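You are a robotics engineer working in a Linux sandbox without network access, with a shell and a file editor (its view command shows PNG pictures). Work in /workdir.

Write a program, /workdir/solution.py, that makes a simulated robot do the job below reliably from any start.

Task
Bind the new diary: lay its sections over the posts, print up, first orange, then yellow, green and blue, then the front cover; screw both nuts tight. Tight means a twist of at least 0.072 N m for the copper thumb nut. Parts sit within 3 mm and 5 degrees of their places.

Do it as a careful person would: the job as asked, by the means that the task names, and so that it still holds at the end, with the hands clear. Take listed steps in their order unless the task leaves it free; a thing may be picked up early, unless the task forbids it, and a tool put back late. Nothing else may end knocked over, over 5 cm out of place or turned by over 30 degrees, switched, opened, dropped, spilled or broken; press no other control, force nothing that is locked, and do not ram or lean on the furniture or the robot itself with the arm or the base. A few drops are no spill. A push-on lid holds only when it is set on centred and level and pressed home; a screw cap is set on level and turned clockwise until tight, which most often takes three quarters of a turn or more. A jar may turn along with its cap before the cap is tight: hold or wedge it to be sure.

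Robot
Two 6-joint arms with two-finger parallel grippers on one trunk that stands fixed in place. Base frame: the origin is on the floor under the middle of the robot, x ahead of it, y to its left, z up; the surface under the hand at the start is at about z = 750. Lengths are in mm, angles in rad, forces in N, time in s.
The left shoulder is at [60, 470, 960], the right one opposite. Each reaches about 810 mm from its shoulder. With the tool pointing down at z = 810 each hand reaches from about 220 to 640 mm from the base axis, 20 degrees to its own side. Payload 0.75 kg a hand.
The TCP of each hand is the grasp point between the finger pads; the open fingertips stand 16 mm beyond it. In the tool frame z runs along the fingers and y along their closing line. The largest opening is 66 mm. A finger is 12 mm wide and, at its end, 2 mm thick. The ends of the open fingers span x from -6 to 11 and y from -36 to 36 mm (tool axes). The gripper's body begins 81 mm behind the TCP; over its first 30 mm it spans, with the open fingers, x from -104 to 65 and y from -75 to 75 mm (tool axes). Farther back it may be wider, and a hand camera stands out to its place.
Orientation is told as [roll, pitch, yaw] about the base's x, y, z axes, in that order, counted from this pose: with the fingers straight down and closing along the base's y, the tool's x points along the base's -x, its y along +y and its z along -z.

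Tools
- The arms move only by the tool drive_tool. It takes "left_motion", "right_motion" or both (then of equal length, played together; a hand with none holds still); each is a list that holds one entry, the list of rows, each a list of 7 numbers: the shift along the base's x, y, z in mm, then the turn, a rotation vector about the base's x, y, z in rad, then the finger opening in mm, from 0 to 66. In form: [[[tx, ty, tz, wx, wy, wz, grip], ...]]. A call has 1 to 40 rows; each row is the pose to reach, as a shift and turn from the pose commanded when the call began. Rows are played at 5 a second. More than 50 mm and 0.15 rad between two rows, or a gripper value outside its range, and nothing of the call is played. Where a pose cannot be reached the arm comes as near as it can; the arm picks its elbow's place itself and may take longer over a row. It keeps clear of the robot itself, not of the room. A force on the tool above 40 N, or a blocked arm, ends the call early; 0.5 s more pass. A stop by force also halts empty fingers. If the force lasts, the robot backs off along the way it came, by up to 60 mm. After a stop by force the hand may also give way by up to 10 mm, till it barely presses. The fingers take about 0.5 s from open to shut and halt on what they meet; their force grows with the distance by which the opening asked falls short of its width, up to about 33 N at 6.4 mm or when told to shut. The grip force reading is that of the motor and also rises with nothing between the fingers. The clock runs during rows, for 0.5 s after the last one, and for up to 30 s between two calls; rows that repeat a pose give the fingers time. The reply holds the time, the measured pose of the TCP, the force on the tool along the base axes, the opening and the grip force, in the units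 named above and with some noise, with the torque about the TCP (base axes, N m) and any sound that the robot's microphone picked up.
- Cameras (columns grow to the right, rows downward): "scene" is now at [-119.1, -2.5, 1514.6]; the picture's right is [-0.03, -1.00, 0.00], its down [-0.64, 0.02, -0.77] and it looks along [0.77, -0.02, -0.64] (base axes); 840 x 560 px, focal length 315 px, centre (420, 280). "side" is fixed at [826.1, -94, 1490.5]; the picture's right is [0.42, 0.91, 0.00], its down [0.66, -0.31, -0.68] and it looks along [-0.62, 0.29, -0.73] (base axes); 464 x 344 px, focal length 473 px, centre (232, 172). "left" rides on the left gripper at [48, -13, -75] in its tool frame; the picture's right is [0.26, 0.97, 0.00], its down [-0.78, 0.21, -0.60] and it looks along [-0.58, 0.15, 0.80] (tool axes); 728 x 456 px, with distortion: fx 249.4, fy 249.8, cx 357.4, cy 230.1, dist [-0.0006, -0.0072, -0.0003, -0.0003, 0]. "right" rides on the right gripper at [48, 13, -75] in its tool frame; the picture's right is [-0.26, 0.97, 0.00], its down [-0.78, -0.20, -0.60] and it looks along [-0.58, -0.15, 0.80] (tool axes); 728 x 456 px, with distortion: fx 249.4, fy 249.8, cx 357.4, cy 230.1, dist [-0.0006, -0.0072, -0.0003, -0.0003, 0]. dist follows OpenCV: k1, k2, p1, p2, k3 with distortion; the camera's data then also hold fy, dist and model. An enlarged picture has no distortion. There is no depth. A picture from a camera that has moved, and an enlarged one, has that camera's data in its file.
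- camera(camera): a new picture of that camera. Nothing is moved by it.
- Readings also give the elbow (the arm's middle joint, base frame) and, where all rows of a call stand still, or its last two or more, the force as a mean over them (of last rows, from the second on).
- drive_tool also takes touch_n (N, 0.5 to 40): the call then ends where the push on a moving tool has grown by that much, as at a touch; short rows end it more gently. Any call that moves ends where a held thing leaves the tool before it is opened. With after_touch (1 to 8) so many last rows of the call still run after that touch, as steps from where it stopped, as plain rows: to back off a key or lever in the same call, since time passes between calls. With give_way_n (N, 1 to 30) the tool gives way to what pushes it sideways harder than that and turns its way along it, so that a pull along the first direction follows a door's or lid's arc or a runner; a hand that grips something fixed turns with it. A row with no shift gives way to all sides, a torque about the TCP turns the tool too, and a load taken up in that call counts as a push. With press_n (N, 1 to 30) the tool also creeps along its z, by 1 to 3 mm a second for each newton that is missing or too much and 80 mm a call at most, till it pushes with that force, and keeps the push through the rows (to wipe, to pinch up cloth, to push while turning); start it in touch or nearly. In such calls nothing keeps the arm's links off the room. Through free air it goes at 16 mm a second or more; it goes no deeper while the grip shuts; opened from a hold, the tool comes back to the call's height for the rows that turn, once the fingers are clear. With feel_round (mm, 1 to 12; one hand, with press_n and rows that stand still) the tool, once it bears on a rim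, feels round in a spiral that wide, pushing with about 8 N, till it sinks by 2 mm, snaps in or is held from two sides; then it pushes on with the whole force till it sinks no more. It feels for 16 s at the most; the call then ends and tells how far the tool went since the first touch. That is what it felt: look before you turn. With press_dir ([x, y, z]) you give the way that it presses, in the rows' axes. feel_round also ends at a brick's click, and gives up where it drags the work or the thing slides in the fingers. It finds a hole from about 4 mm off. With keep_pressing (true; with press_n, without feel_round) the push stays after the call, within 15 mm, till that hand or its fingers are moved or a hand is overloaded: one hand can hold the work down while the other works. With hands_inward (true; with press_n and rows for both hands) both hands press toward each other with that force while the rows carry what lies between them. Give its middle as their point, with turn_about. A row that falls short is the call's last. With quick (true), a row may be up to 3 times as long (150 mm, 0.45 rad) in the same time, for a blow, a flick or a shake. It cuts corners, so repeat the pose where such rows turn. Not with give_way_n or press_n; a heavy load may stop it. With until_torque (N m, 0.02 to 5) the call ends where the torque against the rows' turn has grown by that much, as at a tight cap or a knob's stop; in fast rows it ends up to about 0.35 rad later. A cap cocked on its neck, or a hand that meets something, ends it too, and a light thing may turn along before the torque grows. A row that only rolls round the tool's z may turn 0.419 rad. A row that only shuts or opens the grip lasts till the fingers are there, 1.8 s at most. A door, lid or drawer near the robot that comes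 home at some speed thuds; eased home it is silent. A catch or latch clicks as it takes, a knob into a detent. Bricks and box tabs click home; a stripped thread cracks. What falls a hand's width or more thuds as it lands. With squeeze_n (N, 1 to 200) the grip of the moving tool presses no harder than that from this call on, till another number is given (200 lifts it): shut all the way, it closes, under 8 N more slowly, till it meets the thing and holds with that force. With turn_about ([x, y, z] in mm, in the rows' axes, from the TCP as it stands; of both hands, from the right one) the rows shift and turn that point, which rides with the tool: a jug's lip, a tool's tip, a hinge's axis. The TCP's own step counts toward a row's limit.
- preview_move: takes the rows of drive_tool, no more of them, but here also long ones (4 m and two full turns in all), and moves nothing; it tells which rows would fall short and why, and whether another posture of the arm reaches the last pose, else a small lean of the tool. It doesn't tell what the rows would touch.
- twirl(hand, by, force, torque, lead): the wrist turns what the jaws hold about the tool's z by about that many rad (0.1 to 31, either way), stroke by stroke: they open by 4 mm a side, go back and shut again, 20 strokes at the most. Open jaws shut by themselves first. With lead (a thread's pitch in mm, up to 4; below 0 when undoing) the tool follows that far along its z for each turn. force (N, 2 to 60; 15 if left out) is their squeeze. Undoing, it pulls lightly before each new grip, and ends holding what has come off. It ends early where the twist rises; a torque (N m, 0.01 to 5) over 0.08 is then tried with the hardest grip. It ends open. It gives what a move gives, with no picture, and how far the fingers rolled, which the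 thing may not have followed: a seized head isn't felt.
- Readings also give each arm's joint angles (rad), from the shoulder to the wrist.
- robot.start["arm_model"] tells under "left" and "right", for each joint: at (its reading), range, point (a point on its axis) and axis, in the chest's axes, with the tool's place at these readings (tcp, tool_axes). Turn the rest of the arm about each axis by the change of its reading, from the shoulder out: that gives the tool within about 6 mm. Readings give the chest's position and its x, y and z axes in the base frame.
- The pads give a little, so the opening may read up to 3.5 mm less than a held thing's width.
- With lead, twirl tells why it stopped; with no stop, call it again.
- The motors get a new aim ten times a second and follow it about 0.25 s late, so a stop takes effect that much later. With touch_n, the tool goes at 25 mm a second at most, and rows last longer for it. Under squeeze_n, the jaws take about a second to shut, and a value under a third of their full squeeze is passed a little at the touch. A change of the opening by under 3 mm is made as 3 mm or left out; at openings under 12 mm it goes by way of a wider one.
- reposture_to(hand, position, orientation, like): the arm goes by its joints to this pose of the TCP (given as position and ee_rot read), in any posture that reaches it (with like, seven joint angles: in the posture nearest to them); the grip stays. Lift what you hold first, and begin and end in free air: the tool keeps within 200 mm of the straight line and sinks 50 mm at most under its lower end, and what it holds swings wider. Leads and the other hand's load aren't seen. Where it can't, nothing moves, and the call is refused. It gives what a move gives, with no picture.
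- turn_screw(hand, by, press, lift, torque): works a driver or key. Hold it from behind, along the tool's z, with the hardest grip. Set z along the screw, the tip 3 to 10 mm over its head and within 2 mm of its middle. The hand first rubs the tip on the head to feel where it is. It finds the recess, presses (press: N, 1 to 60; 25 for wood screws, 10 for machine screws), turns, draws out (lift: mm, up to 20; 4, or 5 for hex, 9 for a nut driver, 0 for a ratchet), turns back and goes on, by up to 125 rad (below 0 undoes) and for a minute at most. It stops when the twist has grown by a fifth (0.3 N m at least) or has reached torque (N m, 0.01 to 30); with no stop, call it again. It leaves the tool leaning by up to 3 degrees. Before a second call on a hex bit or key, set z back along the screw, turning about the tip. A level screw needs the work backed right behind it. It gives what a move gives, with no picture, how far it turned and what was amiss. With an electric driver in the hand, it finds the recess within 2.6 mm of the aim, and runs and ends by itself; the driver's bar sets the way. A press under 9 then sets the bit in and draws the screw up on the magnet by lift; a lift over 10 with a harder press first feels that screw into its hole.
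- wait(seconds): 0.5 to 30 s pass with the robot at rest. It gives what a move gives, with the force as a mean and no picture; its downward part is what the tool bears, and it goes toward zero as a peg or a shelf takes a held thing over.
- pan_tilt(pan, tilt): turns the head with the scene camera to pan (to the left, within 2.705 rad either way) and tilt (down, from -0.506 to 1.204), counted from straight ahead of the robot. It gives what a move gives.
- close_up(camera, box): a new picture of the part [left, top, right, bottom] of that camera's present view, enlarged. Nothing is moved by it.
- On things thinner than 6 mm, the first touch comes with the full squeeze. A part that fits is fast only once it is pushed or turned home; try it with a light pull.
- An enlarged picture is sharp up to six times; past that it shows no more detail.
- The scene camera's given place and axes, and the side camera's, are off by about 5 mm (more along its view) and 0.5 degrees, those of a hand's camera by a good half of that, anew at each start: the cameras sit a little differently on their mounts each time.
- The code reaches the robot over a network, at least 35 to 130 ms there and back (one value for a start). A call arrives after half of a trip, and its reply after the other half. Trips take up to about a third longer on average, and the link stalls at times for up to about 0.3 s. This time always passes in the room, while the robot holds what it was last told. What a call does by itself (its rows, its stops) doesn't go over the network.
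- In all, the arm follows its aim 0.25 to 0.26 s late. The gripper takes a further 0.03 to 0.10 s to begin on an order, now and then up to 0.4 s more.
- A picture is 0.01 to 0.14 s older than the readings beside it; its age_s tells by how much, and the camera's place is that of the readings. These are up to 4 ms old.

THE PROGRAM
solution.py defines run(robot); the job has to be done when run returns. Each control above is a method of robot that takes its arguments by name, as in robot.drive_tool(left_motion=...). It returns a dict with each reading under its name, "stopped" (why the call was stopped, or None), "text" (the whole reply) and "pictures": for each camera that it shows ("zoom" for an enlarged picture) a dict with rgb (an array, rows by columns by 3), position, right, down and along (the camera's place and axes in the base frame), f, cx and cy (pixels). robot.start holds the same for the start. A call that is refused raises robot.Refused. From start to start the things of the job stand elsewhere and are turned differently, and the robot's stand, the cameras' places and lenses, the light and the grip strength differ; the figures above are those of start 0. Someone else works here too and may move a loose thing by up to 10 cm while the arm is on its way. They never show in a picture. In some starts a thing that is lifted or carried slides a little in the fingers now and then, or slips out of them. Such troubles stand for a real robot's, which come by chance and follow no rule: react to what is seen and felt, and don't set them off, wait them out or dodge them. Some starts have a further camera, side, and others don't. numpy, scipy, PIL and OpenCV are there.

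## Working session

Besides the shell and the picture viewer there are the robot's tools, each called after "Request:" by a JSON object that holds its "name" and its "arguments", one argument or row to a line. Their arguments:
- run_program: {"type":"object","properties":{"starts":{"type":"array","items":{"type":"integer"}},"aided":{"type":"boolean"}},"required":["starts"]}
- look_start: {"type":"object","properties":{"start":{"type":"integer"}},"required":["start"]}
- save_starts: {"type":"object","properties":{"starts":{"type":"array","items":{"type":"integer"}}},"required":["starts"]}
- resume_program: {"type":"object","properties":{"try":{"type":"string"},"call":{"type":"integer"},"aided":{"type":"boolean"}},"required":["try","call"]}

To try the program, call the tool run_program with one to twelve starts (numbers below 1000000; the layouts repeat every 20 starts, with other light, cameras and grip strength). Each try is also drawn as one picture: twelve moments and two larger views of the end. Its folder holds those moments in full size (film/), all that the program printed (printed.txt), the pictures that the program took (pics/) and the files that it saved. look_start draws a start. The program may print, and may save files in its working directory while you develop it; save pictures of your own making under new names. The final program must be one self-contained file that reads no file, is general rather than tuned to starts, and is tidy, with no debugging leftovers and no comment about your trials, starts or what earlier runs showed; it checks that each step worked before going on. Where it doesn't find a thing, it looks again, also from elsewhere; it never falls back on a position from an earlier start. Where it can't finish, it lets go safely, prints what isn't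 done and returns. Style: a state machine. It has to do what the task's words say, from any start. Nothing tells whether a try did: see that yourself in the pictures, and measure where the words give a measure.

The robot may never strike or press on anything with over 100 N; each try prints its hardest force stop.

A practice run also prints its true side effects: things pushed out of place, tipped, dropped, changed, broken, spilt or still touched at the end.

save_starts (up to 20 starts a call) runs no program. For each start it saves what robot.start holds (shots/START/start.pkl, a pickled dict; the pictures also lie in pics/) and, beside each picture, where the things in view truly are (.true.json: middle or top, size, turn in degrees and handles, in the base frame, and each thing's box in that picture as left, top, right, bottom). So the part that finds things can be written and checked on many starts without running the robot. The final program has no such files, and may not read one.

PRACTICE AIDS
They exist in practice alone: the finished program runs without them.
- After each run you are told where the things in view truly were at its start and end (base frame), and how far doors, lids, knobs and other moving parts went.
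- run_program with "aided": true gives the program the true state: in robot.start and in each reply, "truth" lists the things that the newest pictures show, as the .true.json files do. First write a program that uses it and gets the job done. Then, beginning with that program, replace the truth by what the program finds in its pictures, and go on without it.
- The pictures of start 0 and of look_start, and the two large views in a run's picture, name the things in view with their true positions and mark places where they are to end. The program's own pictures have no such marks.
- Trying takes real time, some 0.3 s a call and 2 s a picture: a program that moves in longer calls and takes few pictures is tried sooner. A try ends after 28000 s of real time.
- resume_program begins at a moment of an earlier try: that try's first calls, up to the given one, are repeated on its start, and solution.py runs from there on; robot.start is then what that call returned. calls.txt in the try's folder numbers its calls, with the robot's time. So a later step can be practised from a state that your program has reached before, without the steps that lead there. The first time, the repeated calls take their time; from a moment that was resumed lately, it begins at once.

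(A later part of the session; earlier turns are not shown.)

```bash
cd /workdir && cat src/e_rig.py src/x_debug.py
```

```text
# ---------------------------------------------------------------- the robot

FINEST_DETAIL = 2.8    # pixels to a mm; the shapes are not known more finely


class Rig:
    """Both arms and the cameras, with the latest readings."""

    def __init__(self, robot):
        self.robot, self.reading = robot, robot.start
        self.left, self.right = self.arms = Arm(self, "left"), Arm(self, "right")
        self.wide, self.casts, self.scene_error = {}, {}, Pose()

    def call(self, name, **arguments):
        try:
            reply = getattr(self.robot, name)(**arguments)
        except self.robot.Refused as refusal:
            raise Trouble(f"{name} was refused: {refusal}") from None
        if "left_position" in reply:
            self.reading = reply
        return reply

    def prepare_cameras(self):
        """Aim the head at the desk, and note each camera's lens, tint and mount."""
        self.call("pan_tilt", pan=0.0, tilt=0.92)
        for name in ("scene", "left", "right"):
            picture = self.call("camera", camera=name)["pictures"][name]
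            self.casts[name] = colour_cast(picture["rgb"])
            self.wide[name] = View(picture, self.casts[name])
        for arm in self.arms:
            arm.given_mount = arm.mount = arm.read_pose.inv() @ self.wide[arm.side].pose

    def look(self, points, arm=None, margin=20.0):
        """An enlarged view of the points, from the scene camera or from an arm's camera."""
        name = arm.side if arm else "scene"
        wide = self.wide[name]
        if arm:
            wide.pose = arm.pose @ arm.mount
        pixels = wide.project(np.reshape(points, (-1, 1, 3)) + margin * OCTAHEDRON).reshape(-1, 2)
        low, high = np.clip([pixels.min(0), pixels.max(0)], 0, wide.size)
        half = wide.size / 2 * np.clip(np.max((high - low) / wide.size), 1 / 6, 0.98)
        middle = np.clip((low + high) / 2, half, wide.size - half)
        frame_box = [int(round(v)) for v in (*(middle - half), *(middle + half))]
        picture = self.call("close_up", camera=name, box=frame_box)["pictures"]["zoom"]
        depth = max(wide.pose.inv()(np.reshape(points, (-1, 3)).mean(0))[2], 70)
        view = View(picture, self.casts[name], min(1.0, FINEST_DETAIL * depth / picture["f"]))
        if arm:
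            view.joints = arm.joints_at(view.pose @ arm.given_mount.inv())
            view.pose = arm.true_pose(view.joints) @ arm.mount
        else:
            view.given_pose, view.pose = view.pose, view.pose @ self.scene_error
        return view


def camera_posture(arm, target, azimuth, elevation, distance, roll=0.0):
    """Joints that show the target between the open fingers, seen along the azimuth; angles in degrees."""
    azimuth, elevation, roll = np.radians([azimuth, elevation, roll])
    ahead = np.array([np.cos(azimuth), np.sin(azimuth), 0])
    along = ahead * np.cos(elevation) - Z * np.sin(elevation)
    camera = frame(ahead + Z, along, target - distance * along) @ Pose(rot(Z * roll) @ rot(-0.35 * X))
    q = arm.upright(camera @ arm.mount.inv())
    return q if q is not None and arm.lowest(q) > FREE_AIR else None


def first(candidates):
    return next((candidate for candidate in candidates if candidate is not None), None)


def adjust(rig, cradle, sightings):
    """Adjust joint offsets, camera mounts and the cradle's pose so that all sightings of the cradle agree.

    A sighting is (arm or None, view, fit). Returns the cradle's pose and each sighting's misfit.
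    """
    degree = np.radians(1)
    arm_scale = np.r_[degree * np.array([1, 1, 0, 1, 2, 2, 2]), degree * np.array([0, .15, 0, .15, .5, .5, 0]),
                      [2.5] * 3, [0.5 * degree] * 3]
    scale = np.r_[15, 15, 2, 0, 0, 3 * degree, 5, 5, 8, [0.5 * degree] * 3, arm_scale, arm_scale]
    free = scale > 0
    records = [(arm, view, view.pose.inv() @ fit.pose, arm and arm.kin.load(view.joints),
                np.linalg.inv(np.linalg.cholesky(4 * fit.covariance + spread(0.35 if arm else 0.1, 0.15))))
               for arm, view, fit in sightings]

    def errors(numbers):
        values = np.zeros(len(scale))
        values[free] = numbers * scale[free]
        placed, rig.scene_error = cradle.stepped(values[:6]), Pose().stepped(values[6:12])
        for arm, own in zip(rig.arms, np.split(values[12:], 2)):
            arm.offsets, arm.flex, arm.mount = own[:7], own[7:14], arm.given_mount.stepped(own[14:])
        rows = []
        for arm, view, seen, load, whiten in records:
            camera = (arm.kin.forward(view.joints + arm.offsets + arm.flex * load) @ arm.mount if arm
                      else view.given_pose @ rig.scene_error)
            rows.append(whiten @ placed.step_to(camera @ seen))
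        return placed, np.array(rows)

    def residuals(numbers):
        rows = errors(numbers)[1]
        return np.r_[(rows / (1 + np.sum(rows ** 2, axis=1, keepdims=True) / 16) ** 0.3).ravel(), numbers]

    placed, rows = errors(least_squares(residuals, np.zeros(free.sum()), max_nfev=30, ftol=1e-4).x)
    return placed, np.linalg.norm(rows, axis=1)


# ---------------------------------------------------------------- finding things on the desk

TABLE = 750.0
DESK = np.stack(np.meshgrid(np.arange(200.0, 660, 5), np.arange(-420.0, 440, 5), [0.0]), -1).reshape(-1, 3)


def locate(name, views, solids, guess, prior, others, least=0.4, spacing=5.0):
    """The pose of a thing near the guess; the search is widened once before the thing counts as missing."""
    fit = Fit(views, solids, guess, prior, others, spacing)
    if fit.quality < least + 0.15:
        wider = Fit(views, solids, guess, 12 * prior, others, spacing)
        fit = wider if wider.quality > fit.quality + 0.12 else fit
    if fit.quality < least:
        raise Trouble(f"{name} is not where it was expected")
    return fit.pose


def on_desk(shift, turn):
    """The spread of a thing that stands on the desk."""
    return spread([shift, shift, 0.7], [0.2, 0.2, turn])


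def sideways(pose):
    """The spread of a part whose place is known well but for the way that it faces."""
    return spread([0.3, 0.3, 1.5], [0.4, 0.4, 0.1], axes=pose.R)


def in_fingers(pose):
    return spread([3, 3, 0.6], [0.7, 0.7, 3], axes=pose.R)


def sweep(view, points, colours, yaw):
    """For each place on the desk and each colour, how well that colour fits at each of the points."""
    pixels = view.project(DESK[:, None] + flat_pose(None, yaw)(points))
    return np.stack([sample(view.mask(colour, 1.5), pixels) * view.shows(pixels) for colour in colours], axis=1)


def cradle_guesses(view, table):
    """Likely cradle poses: a brown rim on three sides, with something else inside and the desk beyond."""
    rim = [(x, y, 0) for x in (-82, 82) for y in range(-55, 61, 23)] + [(x, 61, 0) for x in range(-60, 61, 24)]
    rest = [(x, y, 0) for x in (-40, 0, 40) for y in (-35, 0, 22)] + [(-20, -75, 0), (0, -75, 0)]
    rest += [(104, y, 0) for y in (-40, 0, 40)] + [(x, 96, 0) for x in (-40, 0, 40)]
    found = []
    for yaw in range(-40, 41, 5):
        brown = sweep(view, np.array(rim + rest) + Z * (table + CRADLE_HEIGHT), ["brown"], yaw)[:, 0]
        score = brown[:, :len(rim)].mean(1) - brown[:, len(rim):].mean(1)
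        found.append((score.max(), flat_pose(DESK[score.argmax()] + Z * (table + CRADLE_HEIGHT), yaw)))
    return [pose for _, pose in sorted(found, key=lambda entry: -entry[0])[:2]]


def sorter_guesses(view, table, parts):
    """Likely sorter poses, each with the slot of every part that should still stand in it."""
    points = [(x, y + side, table + z) for y in SLOTS for x in (-66, -5, 30, 66) for z, side in ((80, 0), (100, 0))]
    found = []
    for yaw in range(-40, 41, 4):
        fits = sweep(view, points, [part.colour for part in parts], yaw)
        fits = fits.reshape(len(DESK), len(parts), len(SLOTS), -1).mean(-1)
        score = np.minimum(fits.max(2).sum(1), np.sort(fits.max(1))[:, -len(parts):].sum(1))
        for _ in range(2):
            best = score.argmax()
            rows, slots = linear_sum_assignment(-fits[best])
            found.append((fits[best][rows, slots].sum(), flat_pose(DESK[best] + Z * table, yaw), tuple(slots)))
            score[np.linalg.norm(DESK - DESK[best], axis=1) < 30] = 0
    guesses = []
    for _, pose, slots in sorted(found, key=lambda entry: -entry[0]):
        if all(slots != other or np.linalg.norm(pose.p - place.p) > 25 for place, other in guesses):
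            guesses.append((pose, slots))
    return [(pose, dict(zip(parts, SLOTS[list(slots)]))) for pose, slots in guesses[:3]]


def nuts_in(view, level, others):
    """Fits of all nuts that lie at this height."""
    blobs = cv2.morphologyEx(np.uint8(view.mask("copper") > 0.5), cv2.MORPH_CLOSE, np.ones((5, 5), np.uint8))
    _, _, stats, _ = cv2.connectedComponentsWithStats(blobs)
    fits = []
    for left, top, width, height, area in stats[1:]:
        place = view.on_level([left + width / 2, top + height / 2], level + 6) - 6 * Z
        scale = view.f / view.pose.inv()(place)[2]
        within = np.all((place > DESK.min(0) - 20)[:2] & (place < DESK.max(0) + 20)[:2])
        if within and scale > 0 and 130 < area / scale ** 2 < 750 and max(width, height) / scale < 42:
            fits.append(Fit([view], NUT, Pose(None, place), spread([2, 2, 0.2], 0), others, spacing=2.5))
    return [fit for fit in fits if fit.quality > 0.45]


def moved_solids(solids, pose):
    return [Solid(pose(solid.corners), solid.colour, solid.traced) for solid in solids]


def filled_sorter(slots):
    return SORTER + [solid for part, y in slots.items() for solid in moved_solids(part.solids, part.in_slot(y))]


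# ---- development layer
import pickle, time, traceback
np.set_printoptions(precision=2,suppress=True,linewidth=170)
T0=time.time()
LOG=dict(fits=[],moves=[],notes=[]); CALLS=[0]; TRUTH={}; RIG=[None]
KNOWN=('time_s','left_','right_','chest','head pan','left joints allow','right joints allow')
def extra(r): return [l for l in r['text'].split('\n') if not l.startswith(KNOWN)]
def _truth(r):
    if r.get('truth'):
        TRUTH['nuts']=[]
        for t in r['truth']:
            if 'nut' in t['name']: TRUTH['nuts'].append(t)
            else: TRUTH[t['name'].split()[0] if 'travel' not in t['name'] else 'x']=t
def tr(n):
    t=TRUTH.get(n)
    return t and ([(x['centre'],x['yaw'],x['tilt']) for x in t] if n=='nuts' else (t['centre'],t['yaw'],t['tilt'],t['foot_top_z']))
_call=Rig.call
def call(self,name,**a):
    if RIG[0] is None: RIG[0]=self; _truth(self.robot.start)
    CALLS[0]+=1
    if CALLS[0]>1600 or time.time()-T0>3000: raise KeyboardInterrupt('cap')
    r=_call(self,name,**a); _truth(r)
    if name not in('close_up','camera','preview_move') and (extra(r) or r['stopped']): print('   [%d] %s:'%(CALLS[0],name),extra(r),r['stopped'])
    return r
Rig.call=call
_look=Rig.look
def look(self,points,arm=None,*a,**k):
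    v=_look(self,points,arm,*a,**k); v.number=CALLS[0]; v.cast=self.casts[arm.side if arm else 'scene']
    LOG.setdefault('views',[]).append((v.number,arm and arm.side,(v.pose.R,v.pose.p),v.cast,dict(TRUTH),v.f)); return v
Rig.look=look
_fit=Fit.__init__
def _S(ss): return [(s.corners.astype('f4'),s.colour,s.traced) for s in ss]
def fit(self,views,solids,guess,prior,others=(),*a,**k):
    _fit(self,views,solids,guess,prior,others,*a,**k)
    st=traceback.extract_stack(); who=[f.name for f in st if not f.name.startswith('<') and f.name!='locate'][-2]
    LOG['fits'].append(dict(who=who,views=[(v.number,(v.pose.R,v.pose.p),v.cast) for v in views],solids=_S(solids),guess=(guess.R,guess.p),prior=prior,others=[(_S(s),(p.R,p.p)) for s,p in others],pose=(self.pose.R,self.pose.p),q=self.quality,n=self.support,a=a,k=k))
    d=guess.step_to(self.pose)
    if who!='nuts_in' or self.quality>0.4: print('   fit%d %s %s q%.2f n%d d'%(len(LOG['fits'])-1,who,[v.number for v in views],self.quality,self.support),d[:3].round(1),np.degrees(d[3:]).round(1))
Fit.__init__=fit
_follow=Arm.follow
def follow(self,path,*a,**k):
    r=_follow(self,path,*a,**k)
    if self.in_step: LOG['moves'].append((CALLS[0],self.side,len(path),self.joints_at(self.aim),self.joints,self.wish.copy(),self.push.copy(),self.kin.load(self.wish),len(self.cargo)))
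    return r
Arm.follow=follow
_settle=Arm.settle
def settle(self,*a,**k):
    n=CALLS[0]; m=_settle(self,*a,**k); print('   [%d] settle %s miss %.2f calls %d'%(CALLS[0],self.side,m,CALLS[0]-n)); return m
Arm.settle=settle
def say(a,tag=''):
    e=a.goal.step_to(a.pose)
    print('   [%d]'%CALLS[0],tag,a.side,'p',a.pose.p.round(1),'err',e[:3].round(1),np.degrees(e[3:]).round(1),'F',a.read('wrist_force'),'T',a.read('torque'),'gap',a.gap,a.read('gripper_force'))
def NOTE(*a): print('   [%d]'%CALLS[0],*a)
def _after(cls,name,fn):
    f=getattr(cls,name)
    def g(self,*a,**k):
        r=f(self,*a,**k); fn(self,r,*a); return r
    setattr(cls,name,g)
_after(Binder,'sight_part',lambda j,r,*a:NOTE('holes',((j.cradle.inv()@r)(j.part.holes)-POSTS).ravel().round(1),np.degrees(rotvec((j.cradle.inv()@r).R)).round(1),'gap',j.right.gap,'cradle',j.cradle.p.round(1),tr(j.part.name.split()[1]) or ''))
_after(Binder,'sight_nut',lambda j,r,*a:NOTE('nut at',r.round(1),tr('nuts') or ''))
_after(Binder,'find_cradle',lambda j,r,*a:NOTE('cradle',j.cradle.p.round(1),np.degrees(rotvec(j.cradle.R))[2].round(1),tr('back') or ''))
_after(Binder,'plan_pick',lambda j,r,*a:NOTE('plan',r[0].side,r[1].p.round(1),r[1].R[:,2],r[2] and r[2].p.round(1),'nuts',np.array(j.loose_nuts).round(0).tolist()))
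_after(Arm,'grasp',lambda a,r,*x:NOTE('grasp',a.side,a.gap,a.read('gripper_force')))
_adjust=adjust
def adjust(rig,*a):
    r=_adjust(rig,*a); NOTE('adjust',r[0].p,r[1].round(1),[np.degrees(x.offsets).round(1).tolist() for x in rig.arms]); return r
import copy, base64, zlib
def _plain(v):
    if isinstance(v,Pose): return ('Pose',v.R,v.p)
    if isinstance(v,Arm): return ('Arm',v.side)
    if isinstance(v,Part): return ('Part',PARTS.index(v))
    if isinstance(v,State): return ('State',v.name)
    if isinstance(v,View): return ('View',v.f,v.centre,v.size,_plain(v.pose))
    if isinstance(v,list): return [_plain(x) for x in v]
    if isinstance(v,dict): return {_plain(k):_plain(x) for k,x in v.items()}
    return v
def _live(v,job):
    if isinstance(v,tuple) and v and isinstance(v[0],str):
        if v[0]=='Pose': return Pose(*v[1:])
        if v[0]=='Arm': return getattr(job.rig,v[1])
        if v[0]=='Part': return PARTS[v[1]]
        if v[0]=='State': return State[v[1]]
        if v[0]=='View':
            w=View.__new__(View); w.f,w.centre,w.size=v[1:4]; w.pose=_live(v[4],job); return w
    if isinstance(v,list): return [_live(x,job) for x in v]
    if isinstance(v,dict): return {_live(k,job):_live(x,job) for k,x in v.items()}
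    return v
def _objs(job): return [job,job.rig,job.left,job.right]
def _wrap(name):
    f=getattr(Binder,name)
    def g(self):
        print('== [%d] %s t=%.0f'%(CALLS[0],name,self.rig.reading['time_s']))
        LOG.setdefault('snaps',{})[CALLS[0]]=(name,[{k:copy.deepcopy(_plain(v)) for k,v in o.__dict__.items() if k not in('rig','robot','reading','kin','arms','left','right')} for o in _objs(self)],self.rig.robot.start['arm_model'])
        return f(self)
    setattr(Binder,name,g)
for _s in State:
    if hasattr(Binder,_s.name.lower()): _wrap(_s.name.lower())
def _run(robot):
    if 'SNAP' not in globals(): return Binder(robot).run()
    n,(name,states,model)=pickle.loads(zlib.decompress(base64.b64decode(SNAP)))
    robot.start['arm_model']=model; job=Binder(robot); CALLS[0]=n
    for o,d in zip(_objs(job),states): o.__dict__.update(_live(d,job))
    if 'experiment' in globals(): return experiment(job)
    job.run(State[globals().get('FROM',name).upper()])
def run(robot):
    try: _run(robot)
    except BaseException: print('CRASH',traceback.format_exc()[-700:])
    finally:
        pickle.dump(LOG,open('log.pkl','wb'))
        print(' '*2600)
```

```bash
cd /workdir && sed -n 1,300p src/f_job.py
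```

```text
# ---------------------------------------------------------------- grasps

def direction(degrees):
    return np.array([np.cos(np.radians(degrees)), np.sin(np.radians(degrees)), 0])


# Tool poses in a part's frame: the left hand takes a corner, the right hand the fore edge.
LEFT_GRASP = frame(-Z, direction(140), [63, -41, 0])
RIGHT_GRASP = frame(Z, direction(68), [-20, -44, 0])
HAND_OVER_POSE = Pose(np.c_[Y, -Z, -X], [320, -30, 962])
CRADLE_GRASP, CRADLE_WALL = frame(X, Y - Z, [-74.5, -67, -20]), 28.0

# Rough joint angles that select the arm's posture.
LEFT_AT_SORTER = np.array([1.5, 0.2, 0, 1.8, -0.9, 1.2, 1.8])
LEFT_AT_HAND_OVER = np.array([0.8, 0.2, 0, 1.8, 0.9, 0.7, -1.3])
RIGHT_AT_HAND_OVER = np.array([0.9, 0.2, 0, 1.5, 0.3, 1.2, -0.7])
RIGHT_AT_CRADLE = np.array([0.6, 0.4, 0, 2.0, 2.4, 1.2, -1.4])

NUT_OPENING = 34.0
HAND_POINTS = np.vstack([a + share * (b - a) for solid in hand_solids(NUT_OPENING)
                         for a, b in solid.corners[solid.edges[:, 2:]] for share in np.linspace(0, 1, 9)])


def nut_grasp(tilt):
    """Tool pose in a nut's frame, leaning by so many degrees, with the finger tips just above the underside."""
    axes = rot(Y * np.radians(tilt)) @ TOOL_DOWN
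    tool = Pose(axes, 7 * Z - (2.5 if tilt else 0.0) * axes[:, 0])
    return tool.advanced((1.5 - tool([[-5, 0, 16], [10, 0, 16]])[:, 2].min()) / axes[2, 2])


def clearance(points, obstacles):
    """A lower bound on the distance of the points from the obstacles."""
    return min((pose.inv()(points) @ solid.planes[:, :3].T + solid.planes[:, 3]).max(1).min()
               for solids, pose in obstacles for solid in solids)


def roomiest_grasp(arm, place, tilt, obstacles):
    """The tool pose round a nut at the place that leaves the hand most room, or None."""
    tools = [flat_pose(place, yaw) @ nut_grasp(tilt) for yaw in range(0, 360, 10)]
    rated = [(min(clearance(tool(HAND_POINTS), obstacles), 25), tool)
             for tool in tools if not arm.kin.overreach(tool, 3).any()]
    rated.sort(key=lambda entry: tuple(-np.array([entry[0], -entry[1].R[0, 0]])))
    return first(tool for room, tool in rated if room > 3 and unstrained(arm.upright(tool)))


def unstrained(q):
    return q is not None and abs(q[6]) < 2.8


# ---------------------------------------------------------------- the job

TIGHT = 0.072           # N m
TWIST_DOUBT = 0.04      # N m by which a twist measured at the motor may be off
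STROKE = 0.75 * np.pi   # the wrist rolls from -STROKE to STROKE, so each grip lies across the one before
MOST_STEPS, MOST_SETBACKS = 150, 12


class State(Enum):
    SURVEY = auto()
    CALIBRATE = auto()
    CHOOSE = auto()
    FETCH = auto()
    HAND_OVER = auto()
    THREAD = auto()
    LOWER = auto()
    CHECK_PART = auto()
    SLIDE_CRADLE = auto()
    FIND_NUT = auto()
    PICK_NUT = auto()
    PASS_NUT = auto()
    SET_NUT = auto()
    REGRIP_NUT = auto()
    TIGHTEN = auto()
    RECOVER = auto()
    FINISH = auto()


class Binder:
    """The state machine; each state is a method of the same name that returns the next state."""

    def __init__(self, robot):
        self.rig = Rig(robot)
        self.left, self.right = self.rig.arms
        self.cradle = self.sorter = None     # poses on the desk
        self.calibrated = False
        self.held = None                     # pose of the carried thing in the tool's frame
        self.laid = []                       # poses of the parts on the posts, in the cradle's frame
        self.loose_nuts, self.relay = [], None
        self.post = None                     # number of the post that is being worked on
        self.screwed, self.twists = {}, {}   # by post: height of the nut's underside, twist that it has borne
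        self.slide, self.slid = np.zeros(3), np.zeros(3)
        self.failed = []

    def run(self, state=State.SURVEY):
        for _ in range(MOST_STEPS):
            if state is State.FINISH or len(self.failed) > MOST_SETBACKS:
                break
            try:
                state = getattr(self, state.name.lower())()
            except Trouble as trouble:
                print(f"{state.name}: {trouble}")
                self.failed.append(state)
                state = State.RECOVER
        self.finish()

    # ---- what is known

    @property
    def part(self):
        return PARTS[len(self.laid)]

    @property
    def table(self):
        return self.cradle.p[2] - CRADLE_HEIGHT if self.cradle else TABLE

    @property
    def stack_top(self):
        return sum(part.thickness for part in PARTS[:len(self.laid)])

    def on_post(self, post, height):
        return self.cradle([*POSTS[post, :2], height])

    def arm_bodies(self):
        return self.left.bodies() + self.right.bodies()

    def stack(self):
        return ([(part.solids, self.cradle @ pose) for part, pose in zip(PARTS, self.laid)]
                + [(NUT, Pose(None, self.on_post(post, height))) for post, height in self.screwed.items()])

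    def put_cradle(self, pose):
        self.cradle = flat_pose([*pose.p[:2], self.table + CRADLE_HEIGHT], np.degrees(rotvec(pose.R)[2]))

    # ---- looking

    def park(self, *arms):
        for arm in arms:
            rest = arm.upright(Pose(TOOL_DOWN, [270, 440 * np.sign(arm.kin.shoulder[1]), 1030]))
            if np.abs(rest - arm.wish).max() > 0.1:
                arm.rise()
                arm.swing(rest)

    def desk_view(self):
        return self.rig.look(np.array([DESK.min(0), DESK.max(0), DESK.min(0) * [1, -1, 1]]) + Z * TABLE, margin=40)

    def desk_views(self):
        """The desk as the head sees it, and then, for as long as more is asked for, as the hands see it."""
        self.park(self.right, self.left)
        yield self.desk_view()
        for arm, side in ((self.left, 1), (self.right, -1)):
            for x, y in ((300, 60), (480, 60), (500, 250), (300, 250)):
                target = np.array([x, side * y, self.table])
                bearing = np.degrees(np.arctan2(*(target - arm.kin.shoulder)[1::-1]))
                q = first(camera_posture(arm, target, bearing, elevation, 330) for elevation in (90, 80, 70, 60))
                if q is not None and arm.grip:
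                    arm.grip = 66
                    arm.swing(q)
                    yield self.rig.look(target, arm, margin=150)
            self.park(arm)

    def find_cradle(self):
        for view in self.desk_views():
            around = self.arm_bodies()
            fit = max((Fit([view], CRADLE, guess, on_desk(8, 4),
                           around + [(part.solids, guess @ pose) for part, pose in zip(PARTS, self.laid)])
                       for guess in [self.cradle, *cradle_guesses(view, self.table)] if guess),
                      key=lambda fit: fit.quality)
            if fit.quality > 0.35:
                self.put_cradle(fit.pose)
                return
        raise Trouble("the cradle was not found")

    def watch_posts(self):
        """Bring the left camera to where it sees the spine from the side."""
        spine = self.cradle(POSTS.mean(0))
        self.left.grip = 66
        self.left.swing(first(camera_posture(self.left, spine, -80, elevation, distance)
                              for elevation in (38, 30) for distance in range(220, 600, 20)))

    def sight_part(self, guess):
        """The present part's pose, measured against the cradle from the head and from the left hand."""
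        rig, part = self.rig, self.part
        points = np.vstack([guess(part.corners), self.cradle(corners_of(CRADLE))])
        views = [rig.look(points, None, 8), rig.look(points, self.left, 8)]
        around = self.arm_bodies() + self.stack() + [(part.solids, guess)]
        self.put_cradle(locate("the cradle", views, CRADLE, self.cradle, on_desk(2, 1), around, 0.25))
        for view in views:
            fit = Fit([view], CRADLE, self.cradle, spread(0.7, 0.15), around)
            view.pose = self.cradle @ fit.pose.inv() @ view.pose
        around = self.arm_bodies() + self.stack() + [(CRADLE, self.cradle)]
        return locate(part.name, views, part.solids, guess, spread(2, 2), around)

    def sight_holes(self):
        """Measure how the right hand holds the part; returns its holes' places from the tops of the posts."""
        seen = self.sight_part(self.right.pose @ self.held)
        self.held = self.right.pose.inv() @ seen
        return (self.cradle.inv() @ seen)(self.part.holes) - POSTS

    def sight_nut(self, arm, place, doubt):
        view = self.rig.look(place + 5 * Z, arm, 15 + 4 * doubt)
        return locate("the nut", [view], NUT, Pose(None, place), spread([doubt, doubt, 0.1], 0), arm.bodies(),
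                      0.22, spacing=3).p

    # ---- getting ready

    def survey(self):
        self.park(self.right, self.left)
        self.rig.prepare_cameras()
        self.find_cradle()
        return State.CALIBRATE

    def calibrate(self):
        """Each hand looks at the cradle from many sides, which shows how far its joints read wrong."""
        rig, cradle = self.rig, self.cradle
        corners = cradle(corners_of(CRADLE))
        view = rig.look(corners)
        sightings = [(None, view, Fit([view], CRADLE, cradle, spread(5, 0.6, cradle.p - view.pose.p)))]
        for arm in rig.arms:
            reach = cradle.p - arm.kin.shoulder
            bearing, side = np.degrees(np.arctan2(reach[1], reach[0])), np.sign(reach[1])
            for turn, elevation, roll in ((0, 75, -100), (-40, 50, -40), (35, 45, 0), (0, 85, 0),
                                          (0, 40, 20), (-35, 65, 70), (30, 60, 110), (0, 75, 150)):
                q = first(camera_posture(arm, cradle.p, bearing + side * turn, elevation - 0.12 * farther,
                                         230 + farther, side * roll) for farther in range(0, 290, 20))
                if q is not None:
                    arm.swing(q)
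                    view = rig.look(corners, arm, margin=35)
                    prior = spread(5, 3, cradle.p - view.pose.p)
                    sightings.append((arm, view, Fit([view], CRADLE, cradle, prior, arm.bodies())))
            self.park(arm)
        sightings = [sighting for sighting in sightings if sighting[2].quality > 0.45]
        while all(sum(s[0] is arm for s in sightings) >= count for arm, count in zip((None, *rig.arms), (1, 4, 4))):
            self.cradle, misfits = adjust(rig, cradle, sightings)
            if misfits.max() < 4.5:
                self.calibrated = True
                return State.CHOOSE
            del sightings[misfits.argmax()]
        raise Trouble("the cameras do not agree on the cradle")

    def choose(self):
        """The next piece of work."""
        if len(self.laid) < len(PARTS):
            return State.FETCH
        self.post = first(post for post in (*self.screwed, 1, 0) if post not in self.twists)
        if self.post is None:
            self.slide = -self.slid
            return State.SLIDE_CRADLE if np.linalg.norm(self.slid) > 25 else State.FINISH
        tool = Pose(None, self.cradle(POSTS[self.post])) @ nut_grasp(0)
        if self.right.kin.overreach(tool).any():
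            self.slide = -self.right.kin.overreach(tool, 5)
            return State.SLIDE_CRADLE
        return State.REGRIP_NUT if self.post in self.screwed else State.FIND_NUT

    # ---- laying the parts

    def find_sorter(self):
        """Returns the slot of each part that is still to be laid."""
        for view in self.desk_views():
            arms = self.arm_bodies()
            fit, slots = max(((Fit([view], filled_sorter(slots), guess, on_desk(8, 4), arms), slots)
                              for guess, slots in sorter_guesses(view, self.table, PARTS[len(self.laid):])),
                             key=lambda entry: entry[0].quality)
            if fit.quality > 0.5:
                self.sorter = fit.pose
                return slots
        raise Trouble("the sorter with the remaining parts was not found")

    def fetch(self):
        """The left hand draws the part out of the sorter."""
        rig, left, part = self.rig, self.left, self.part
        slots = self.find_sorter()
        self.park(self.right, left)
        solids, arms = filled_sorter(slots), self.arm_bodies()
        view = rig.look(self.sorter(corners_of(solids)))
        self.sorter = locate("the sorter", [view], solids, self.sorter, on_desk(3, 2), arms)
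        around = [(filled_sorter({other: y for other, y in slots.items() if other is not part}), self.sorter)]
        standing = locate(part.name, [view], part.solids, self.sorter @ part.in_slot(slots[part]),
                          spread([3, 1, 1], [3, 0.3, 1], Z * part.half[1]), around + arms)
        ready = (standing @ LEFT_GRASP).advanced(-45)
        left.grip = 26
        left.swing(left.solve(ready.shifted(Z * 50), LEFT_AT_SORTER))
        left.move(ready, speed=10)
        view = rig.look(standing([[74, -52, 0], [74, 10, 0], [0, -52, 0]]), left)
        standing = locate(part.name, [view], part.solids, standing, sideways(standing), around + self.arm_bodies(), 0.3)
        self.take_part(left, standing, LEFT_GRASP)
        left.berth = left.wish
        left.rise()
        left.confirm(part.thickness, part.name)
        return State.HAND_OVER

    def take_part(self, arm, pose, grasp):
        tool = pose @ grasp
        arm.move(tool.advanced(-36), speed=8)
        arm.settle(tool.advanced(-36).p, tolerance=2.5)
        arm.move(tool, speed=8)
        arm.settle(tool.p, tolerance=1.0)
        arm.grasp(self.part.thickness, self.part.name)
        self.held = arm.pose.inv() @ pose
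        arm.cargo = self.held(self.part.corners)
```

```bash
cd /workdir && sed -n 300,600p src/f_job.py
```

```text
        arm.cargo = self.held(self.part.corners)

    def hand_over(self):
        """The right hand takes the part by its fore edge, so that it can lay it down print up."""
        rig, left, right, part = self.rig, self.left, self.right, self.part
        left.swing(left.solve(HAND_OVER_POSE @ self.held.inv(), LEFT_AT_HAND_OVER))
        offered = left.pose @ self.held
        view = rig.look(offered(part.corners))
        offered = locate(part.name, [view], part.solids, offered, in_fingers(offered), self.arm_bodies())
        ready = (offered @ RIGHT_GRASP).advanced(-45)
        right.grip = 26
        right.swing(right.solve(ready.shifted(-70 * Y), RIGHT_AT_HAND_OVER))
        right.move(ready)
        view = rig.look(offered([[-74, -52, 0], [30, -52, 0], [-20, 50, 0]]), right)
        offered = locate(part.name, [view], part.solids, offered, sideways(offered), self.arm_bodies(), 0.3)
        self.take_part(right, offered, RIGHT_GRASP)
        right.berth = right.solve(self.tool_for_holes_at(POSTS[0, 2]), RIGHT_AT_CRADLE)
        left.release(26)
        left.move(left.goal.advanced(-50), left.goal.advanced(-50).shifted(120 * Y))
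        right.confirm(part.thickness, part.name)
        return State.THREAD

    def tool_for_holes_at(self, height):
        """The holes stand on the posts' lines; the lower they are, the more the hand leans to clear the desk."""
        lean = rot(-X * max(0.07, (30 - height) / 171))
        holes = Pose(lean, [0, POSTS[0, 1], height]) @ Pose(None, -self.part.holes.mean(0))
        return self.cradle @ holes @ self.held.inv()

    def thread(self):
        """Bring the holes over the tops of the posts; if they bear on them, lift and try a little aside."""
        right, part, top = self.right, self.part, POSTS[0, 2]
        right.swing(right.solve(self.tool_for_holes_at(top + 110), RIGHT_AT_CRADLE))
        self.watch_posts()
        right.move(self.tool_for_holes_at(top + 14), speed=10)
        for aside in (0 * X, 0 * X, X, -X, Y, -Y):
            for height in (4, 2):
                self.sight_holes()
                middle, tops = self.held(part.holes.mean(0)), self.cradle(POSTS.mean(0) + aside)
                right.move(self.tool_for_holes_at(top + height), speed=3)
                right.settle(tops + height * Z, middle, 0.25 * height, (1, 1, 0.4))
            right.settle(tops - 5 * Z, middle, tries=2)
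            if self.sight_holes()[:, 2].max() < -2:
                return State.LOWER
            right.move(right.goal.shifted(14 * Z), speed=3)
        raise Trouble(f"{part.name} does not go over the posts")

    def lower(self):
        right = self.right
        right.move(self.tool_for_holes_at(min(self.stack_top + 2, POSTS[0, 2] - 6)), speed=1.5)
        right.release(12)
        right.move(right.goal.shifted(self.cradle.R @ [-5, -42, 2]), speed=5)
        right.rise()
        return State.CHECK_PART

    def check_part(self):
        part = self.part
        place = Pose(None, [0, POSTS[0, 1] - part.holes[0, 1], self.stack_top + part.half[2]])
        seen = self.sight_part(self.cradle @ place)
        seen = self.cradle.inv() @ seen
        error = place.step_to(seen)
        if np.linalg.norm(error[:3]) > 3 or np.linalg.norm(error[3:]) > np.radians(5):
            raise Trouble(f"{part.name} does not lie in its place")
        self.laid.append(seen)
        return State.CHOOSE

    # ---- the nuts

    def slide_cradle(self):
        """Draw the cradle nearer when a post is beyond the arm's length, and push it back afterwards."""
        right = self.right
        self.find_cradle()
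        before, tool = self.cradle.p, self.cradle @ CRADLE_GRASP
        right.grip = 50
        right.swing(right.upright(tool.advanced(-40).shifted(130 * Z)))
        right.move(tool.advanced(-40), speed=10)
        right.settle(tool.advanced(-40).p, tolerance=2.0)
        right.move(tool, speed=6)
        right.grasp(CRADLE_WALL, "the cradle")
        right.move(right.goal.shifted(self.slide), speed=3)
        right.release(50)
        right.move(right.goal.advanced(-40), speed=6)
        self.find_cradle()
        self.slid += self.cradle.p - before
        if np.linalg.norm(self.cradle.p - before - self.slide) > 12:
            raise Trouble("the cradle did not slide as planned")
        return State.CHOOSE

    def obstacles(self):
        book = box((-89, 89), (-65, 67), (-CRADLE_HEIGHT, 0), "brown"), box((-77, 77), (-56, 56), (0, STACK_HEIGHT), "navy")
        trunk = box((-200, 190), (-600, 600), (0, 833), "black")
        return [(book, self.cradle), (SORTER, self.sorter), ([trunk], Pose()),
                *((NUT, Pose(None, place)) for place in (*self.loose_nuts[1:], *self.cradle(POSTS - 6 * Z)))]

    def find_nut(self):
        for view in self.desk_views():
            around = [(CRADLE, self.cradle), (SORTER, self.sorter), *self.stack(), *self.arm_bodies()]
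            fits = sorted(nuts_in(view, self.table, around),
                          key=lambda fit: (fit.quality < 0.7, np.linalg.norm(fit.pose.p - self.right.kin.shoulder)))
            self.loose_nuts = [fit.pose.p for fit in fits]
            if self.loose_nuts:
                return State.PICK_NUT
        raise Trouble("no loose nut was found")

    def plan_pick(self):
        """The arm, its grasp, and the pose at which it passes the nut on if the right hand cannot take it upright."""
        nut, obstacles = self.loose_nuts[0], self.obstacles()
        tool = roomiest_grasp(self.right, nut, 0, obstacles)
        if tool:
            return self.right, tool, None
        spots = self.cradle([(x, y, -CRADLE_HEIGHT) for x in range(-80, 101, 15) for y in range(100, 180, 15)])
        spots = sorted(spots, key=lambda spot: np.linalg.norm(spot - self.left.kin.shoulder))
        spots = [spot for spot in spots if clearance([spot + 5 * Z], obstacles) > 32
                 and not self.right.kin.overreach(Pose(TOOL_DOWN, spot), 12).any()
                 and roomiest_grasp(self.right, spot, 0, obstacles)]
        for tilt in sorted(range(-48, 49, 4), key=abs):
            for arm in (self.right, self.left):
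                tool = roomiest_grasp(arm, nut, tilt, obstacles)
                relay = tool and first(roomiest_grasp(arm, spot, tilt, obstacles) for spot in spots)
                if relay:
                    return arm, tool, relay
        self.loose_nuts.reverse()
        raise Trouble("no hand can get at the nut")

    def descend(self, arm, tool, height, seed=None):
        """Come down from free air to the given height above a tool pose."""
        above = arm.raised(tool, FREE_AIR + 25 - tool.p[2])
        arm.swing(arm.upright(above) if seed is None else arm.solve(above, seed))
        arm.move(arm.raised(tool, (above.p[2] - tool.p[2] + height) / 2), arm.raised(tool, height), speed=10)

    def pick_nut(self):
        arm, tool, self.relay = self.plan_pick()
        self.park(self.left if arm is self.right else self.right)
        arm.grip = NUT_OPENING
        self.descend(arm, tool, 22)
        nut = self.sight_nut(arm, self.loose_nuts[0], 4)
        tool = tool.shifted(nut - self.loose_nuts[0])
        arm.move(tool.shifted(16 * Z), tool.shifted(3 * Z), speed=5)
        arm.settle(tool.p, tolerance=0.6)
        arm.grasp(NUT_WIDTH, "the nut")
        self.held = Pose(arm.pose.R.T, arm.pose.inv()(nut) * [1, 0, 1])
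        arm.berth = arm.wish
        arm.rise()
        arm.confirm(NUT_WIDTH, "the nut")
        return State.PASS_NUT if self.relay else State.SET_NUT

    def pass_nut(self):
        """Stand the nut beside the cradle, where the right hand can take it from straight above."""
        arm = self.left if self.left.holds(NUT_WIDTH) else self.right
        self.descend(arm, self.relay, 6)
        arm.settle(self.relay.p + Z, tolerance=1.0)
        arm.confirm(NUT_WIDTH, "the nut")
        self.loose_nuts[0] = np.array([*(arm.pose @ self.held).p[:2], self.table])
        arm.release(NUT_OPENING)
        arm.rise()
        return State.PICK_NUT

    def stroke_start(self, height):
        """Joints that hold a nut on the present post with the wrist wound back."""
        q = self.right.upright(Pose(None, self.on_post(self.post, height)) @ nut_grasp(0))
        if q is None:
            raise Trouble("the right arm does not reach the post")
        return np.r_[q[:6], -STROKE]

    def set_nut(self):
        """Press the nut lightly onto the tip of the post."""
        right, top = self.right, POSTS[0, 2]
        q = self.stroke_start(top)
        self.descend(right, right.true_pose(q), 30, q)
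        tip = self.on_post(self.post, top)
        view = self.rig.look([tip, right.pose(self.held.p)], right)
        tip = locate("the post", [view], POST_TIP, Pose(None, tip), spread([2, 2, 0.1], 0), right.bodies(), 0.3, 2).p
        fit = Fit([view], NUT, right.pose @ self.held, spread([1, 0.2, 0.2], 0.2, axes=right.pose.R), right.bodies(), 2)
        NOTE('in hand', self.held.p, (right.pose.inv() @ fit.pose).p)
        for aside in (0, 0, 1.5, -1.5, 3, -3):
            underside = self.held.p + aside * X
            right.move(right.goal.shifted(tip + 3 * Z - right.goal(underside)), speed=5)
            right.settle(tip + 2 * Z, underside, 0.5, (1, 1, 0.5))
            right.settle(tip - 5 * Z, underside, tries=3)
            right.confirm(NUT_WIDTH, "the nut")
            NOTE('seat', right.pose(underside) - tip, right.read('wrist_force'))
            if right.pose(underside)[2] < tip[2] - 0.7:
                self.screwed[self.post], right.berth = top - 1.7, None
                self.put_cradle(self.cradle.shifted(tip - self.on_post(self.post, top)))
                return State.TIGHTEN
            right.move(right.goal.shifted(14 * Z), speed=3)
        raise Trouble("the nut does not go onto the post")

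    def grip_screwed_nut(self):
        """Centre the open fingers on the nut, their tips just clear of the cover, and shut them."""
        right, expected = self.right, self.on_post(self.post, self.screwed[self.post])
        self.put_cradle(self.cradle.shifted(self.sight_nut(right, expected, 2.5) - expected))
        target = self.on_post(self.post, STACK_HEIGHT + 0.5) + nut_grasp(0).p
        if right.pose.p[2] > target[2] + 8:
            right.move(Pose(right.goal.R, target + 16 * Z), Pose(right.goal.R, target + 3 * Z), speed=5)
        right.settle(target, tolerance=0.8)
        right.grasp(NUT_WIDTH, "the nut")

    def regrip_nut(self):
        q = self.stroke_start(STACK_HEIGHT)
        self.right.grip = NUT_OPENING
        self.descend(self.right, self.right.true_pose(q), 24, q)
        self.grip_screwed_nut()
        return State.TIGHTEN

    def tighten(self):
        """Turn the nut stroke by stroke; once it resists, measure its twist against that of the idle wrist."""
        right, post, turned = self.right, self.post, 0.0
        for _ in range(18):
            before = right.joints[6]
            ran_free = right.roll(STROKE, 0.14, until_torque=TIGHT)
            turn = right.joints[6] - before
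            turned += turn
            self.screwed[post] = max(self.screwed[post] - PITCH * turn / (2 * np.pi), STACK_HEIGHT)
            NOTE('stroke', round(turn, 2), round(turned / 6.283, 2), right.pose.p - self.on_post(post, STACK_HEIGHT + 16), right.gap, right.read('torque')[2])
            right.release(NUT_OPENING)
            right.settle(np.r_[right.pose.p[:2], self.on_post(post, STACK_HEIGHT + 1)[2] + nut_grasp(0).p[2]], tolerance=1.5)
            right.roll(-STROKE - (0 if ran_free else 0.5), 0.4)
            idle = None if ran_free else right.twist_after(0.25)
            self.grip_screwed_nut()
            if not ran_free:
                twist = right.twist_after(0.25) - idle
                NOTE('twist', idle, twist, right.pose.p - self.on_post(post, STACK_HEIGHT + 16), right.gap)
                if twist > TIGHT + TWIST_DOUBT:
                    self.twists = {post: twist} if turned > 1 else {**self.twists, post: twist}
                    right.release(NUT_OPENING)
                    right.rise()
                    return State.CHOOSE
        raise Trouble("the nut does not get tight")

    # ---- setbacks and the end

    def withdraw(self, arm):
        """Open the hand a little, draw it off whatever it is near and lift it."""
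        arm.release(min(66.0, max(arm.gap + 10, 14.0)))
        if arm.goal.R[2, 2] > -0.9:
            with suppress(Trouble):
                arm.move(arm.goal.advanced(-40), speed=5)
        arm.rise()

    def recover(self):
        """Get the hands into free air and go on from what they hold."""
        left, right = self.left, self.right
        laying = len(self.laid) < len(PARTS)
        carrier = first(arm for arm in self.rig.arms
                        if arm.berth is not None and arm.holds(self.part.thickness if laying else NUT_WIDTH))
        for arm in (right, left):
            if arm is not carrier:
                self.withdraw(arm)
                self.park(arm)
        if not self.calibrated:
            return State.SURVEY
        if carrier is left:
            left.rise()
            return State.HAND_OVER if laying else State.PASS_NUT
        self.find_cradle()
        if carrier is right:
            return State.THREAD if laying else State.PASS_NUT if self.relay else State.SET_NUT
        if self.failed[-1] in (State.THREAD, State.LOWER):
            self.watch_posts()
            return State.CHECK_PART
        return State.CHOOSE

    def finish(self):
        """Set down whatever is still held, clear the hands and say how the job stands."""
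        for arm in (self.right, self.left):
            if arm.berth is not None:
                with suppress(Trouble):
                    arm.rise()
                    arm.swing(arm.solve(arm.raised(arm.true_pose(arm.berth), 130), arm.berth))
                    arm.move(arm.true_pose(arm.berth).shifted(2 * Z), speed=5)
            with suppress(Trouble):
                if arm.lowest(arm.wish) < FREE_AIR - 10 or not arm.grip:
                    self.withdraw(arm)
                self.park(arm)
        undone = [f"{part.name} is not on the posts" for part in PARTS[len(self.laid):]]
        undone += [f"the {name} nut is not {'tight' if post in self.screwed else 'on its post'}"
                   for post, name in enumerate(("near", "far")) if post not in self.twists]
        if undone:
            print("Not done: " + "; ".join(undone) + ".")
        else:
            print("The diary is bound; the nuts bear {:.2f} and {:.2f} N m.".format(*self.twists.values()))


def run(robot):
    Binder(robot).run()
```

```bash
cd /workdir && ls runs | tail -8; cat tools/ed.py tools/mk.sh tools/p.sh tools/snap.py tools/mv.py; ls tools tmp
```

```text
020_start2
021_start2
022_start2
023_start2
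024_start2
025_start2
026_start25
026_start31
def sub(f,a,b):
    f='/workdir/src/'+{'a':'a_kin','b':'b_arm','c':'c_cam','d':'d_shapes','e':'e_rig','f':'f_job','x':'x_debug'}[f]+'.py'
    s=open(f).read(); assert s.count(a)>=1,(f,a); open(f,'w').write(s.replace(a,b))
def between(f,a,b,new):
    f='/workdir/src/'+{'a':'a_kin','b':'b_arm','c':'c_cam','d':'d_shapes','e':'e_rig','f':'f_job','x':'x_debug'}[f]+'.py'
    s=open(f).read(); i=s.index(a); j=s.index(b,i); open(f,'w').write(s[:i]+new+s[j:])
#!/bin/sh
cd /workdir; cat src/a_kin.py src/b_arm.py src/c_cam.py src/d_shapes.py src/e_rig.py "$@" > solution.py; python3 -m py_compile solution.py
#!/bin/sh
# p.sh RUN : printed text without padding
cut -c1-${W:-200} $(ls -d /workdir/runs/*$1 | tail -1)/printed.txt | grep -v '^ *$'
"""snap.py RUN CALL : write tmp/snap.py holding the job state at that call"""
import sys,glob,pickle,zlib,base64
run=sorted(glob.glob(f'/workdir/runs/*{sys.argv[1]}'))[-1]; S=pickle.load(open(run+'/log.pkl','rb'))['snaps']
if len(sys.argv)<3: print({k:v[0] for k,v in S.items()})
else:
    n=int(sys.argv[2]); open('/workdir/tmp/snap.py','w').write('\nSNAP=%r\n'%base64.b64encode(zlib.compress(pickle.dumps((n,S[n]))))); print(run,n,S[n][0])
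"""mv.py RUN first last : commanded and reached joints"""
import sys; sys.path.insert(0,'/workdir/tools')
from show import *
run=rundir(sys.argv[1]); log=getlog(run); st=start(0)
K={s:Kinematics(st['arm_model'][s],Pose(np.array(st["chest axes"]).T, st["chest position"])) for s in('left','right')}
prev={}; J=[0,1,3,4,5,6]
f=lambda v,n=6:' '.join('%*.1f'%(n,x) for x in v)
for n,side,rows,aim,q,wish,push,load,c in log['moves']:
    if int(sys.argv[2])<=n<=int(sys.argv[3]) and side in prev:
        k=K[side]; a0,q0=prev[side]
        print(n,side[0],'%2d'%rows,'dcmd',f(1e3*(aim-a0)[J[:5]]),'| dq',f(1e3*(q-q0)[J[:5]]),'| lead',f(1e3*(aim-q)[J],5),'| dP cmd',f(k.forward(aim).p-k.forward(a0).p,4),'got',f(k.forward(q).p-k.forward(q0).p,4),'q3 %.2f'%q[3])
    prev[side]=aim,q
tmp:
a7.py
cal.pkl
e1.py
e2.py
e3.py
e4.py
e5.py
e6.py
e7.py
k1.py
k2.py
k3.py
k4.py
keep
m.png
n1.py
n2.py
n3.py
n4.py
n5.py
n6.py
q1.py
q2.py
q3.py
q4.py
q5.py
sag.py
snap.py
v1.py
v2.py
v3.py
v4.py
v5.py
v6.py
v7.py
v8.py
v9.py

tools:
calib.py
common.py
ed.py
mk.sh
mont.py
moves.py
mv.py
p.sh
pics.py
show.py
snap.py
```

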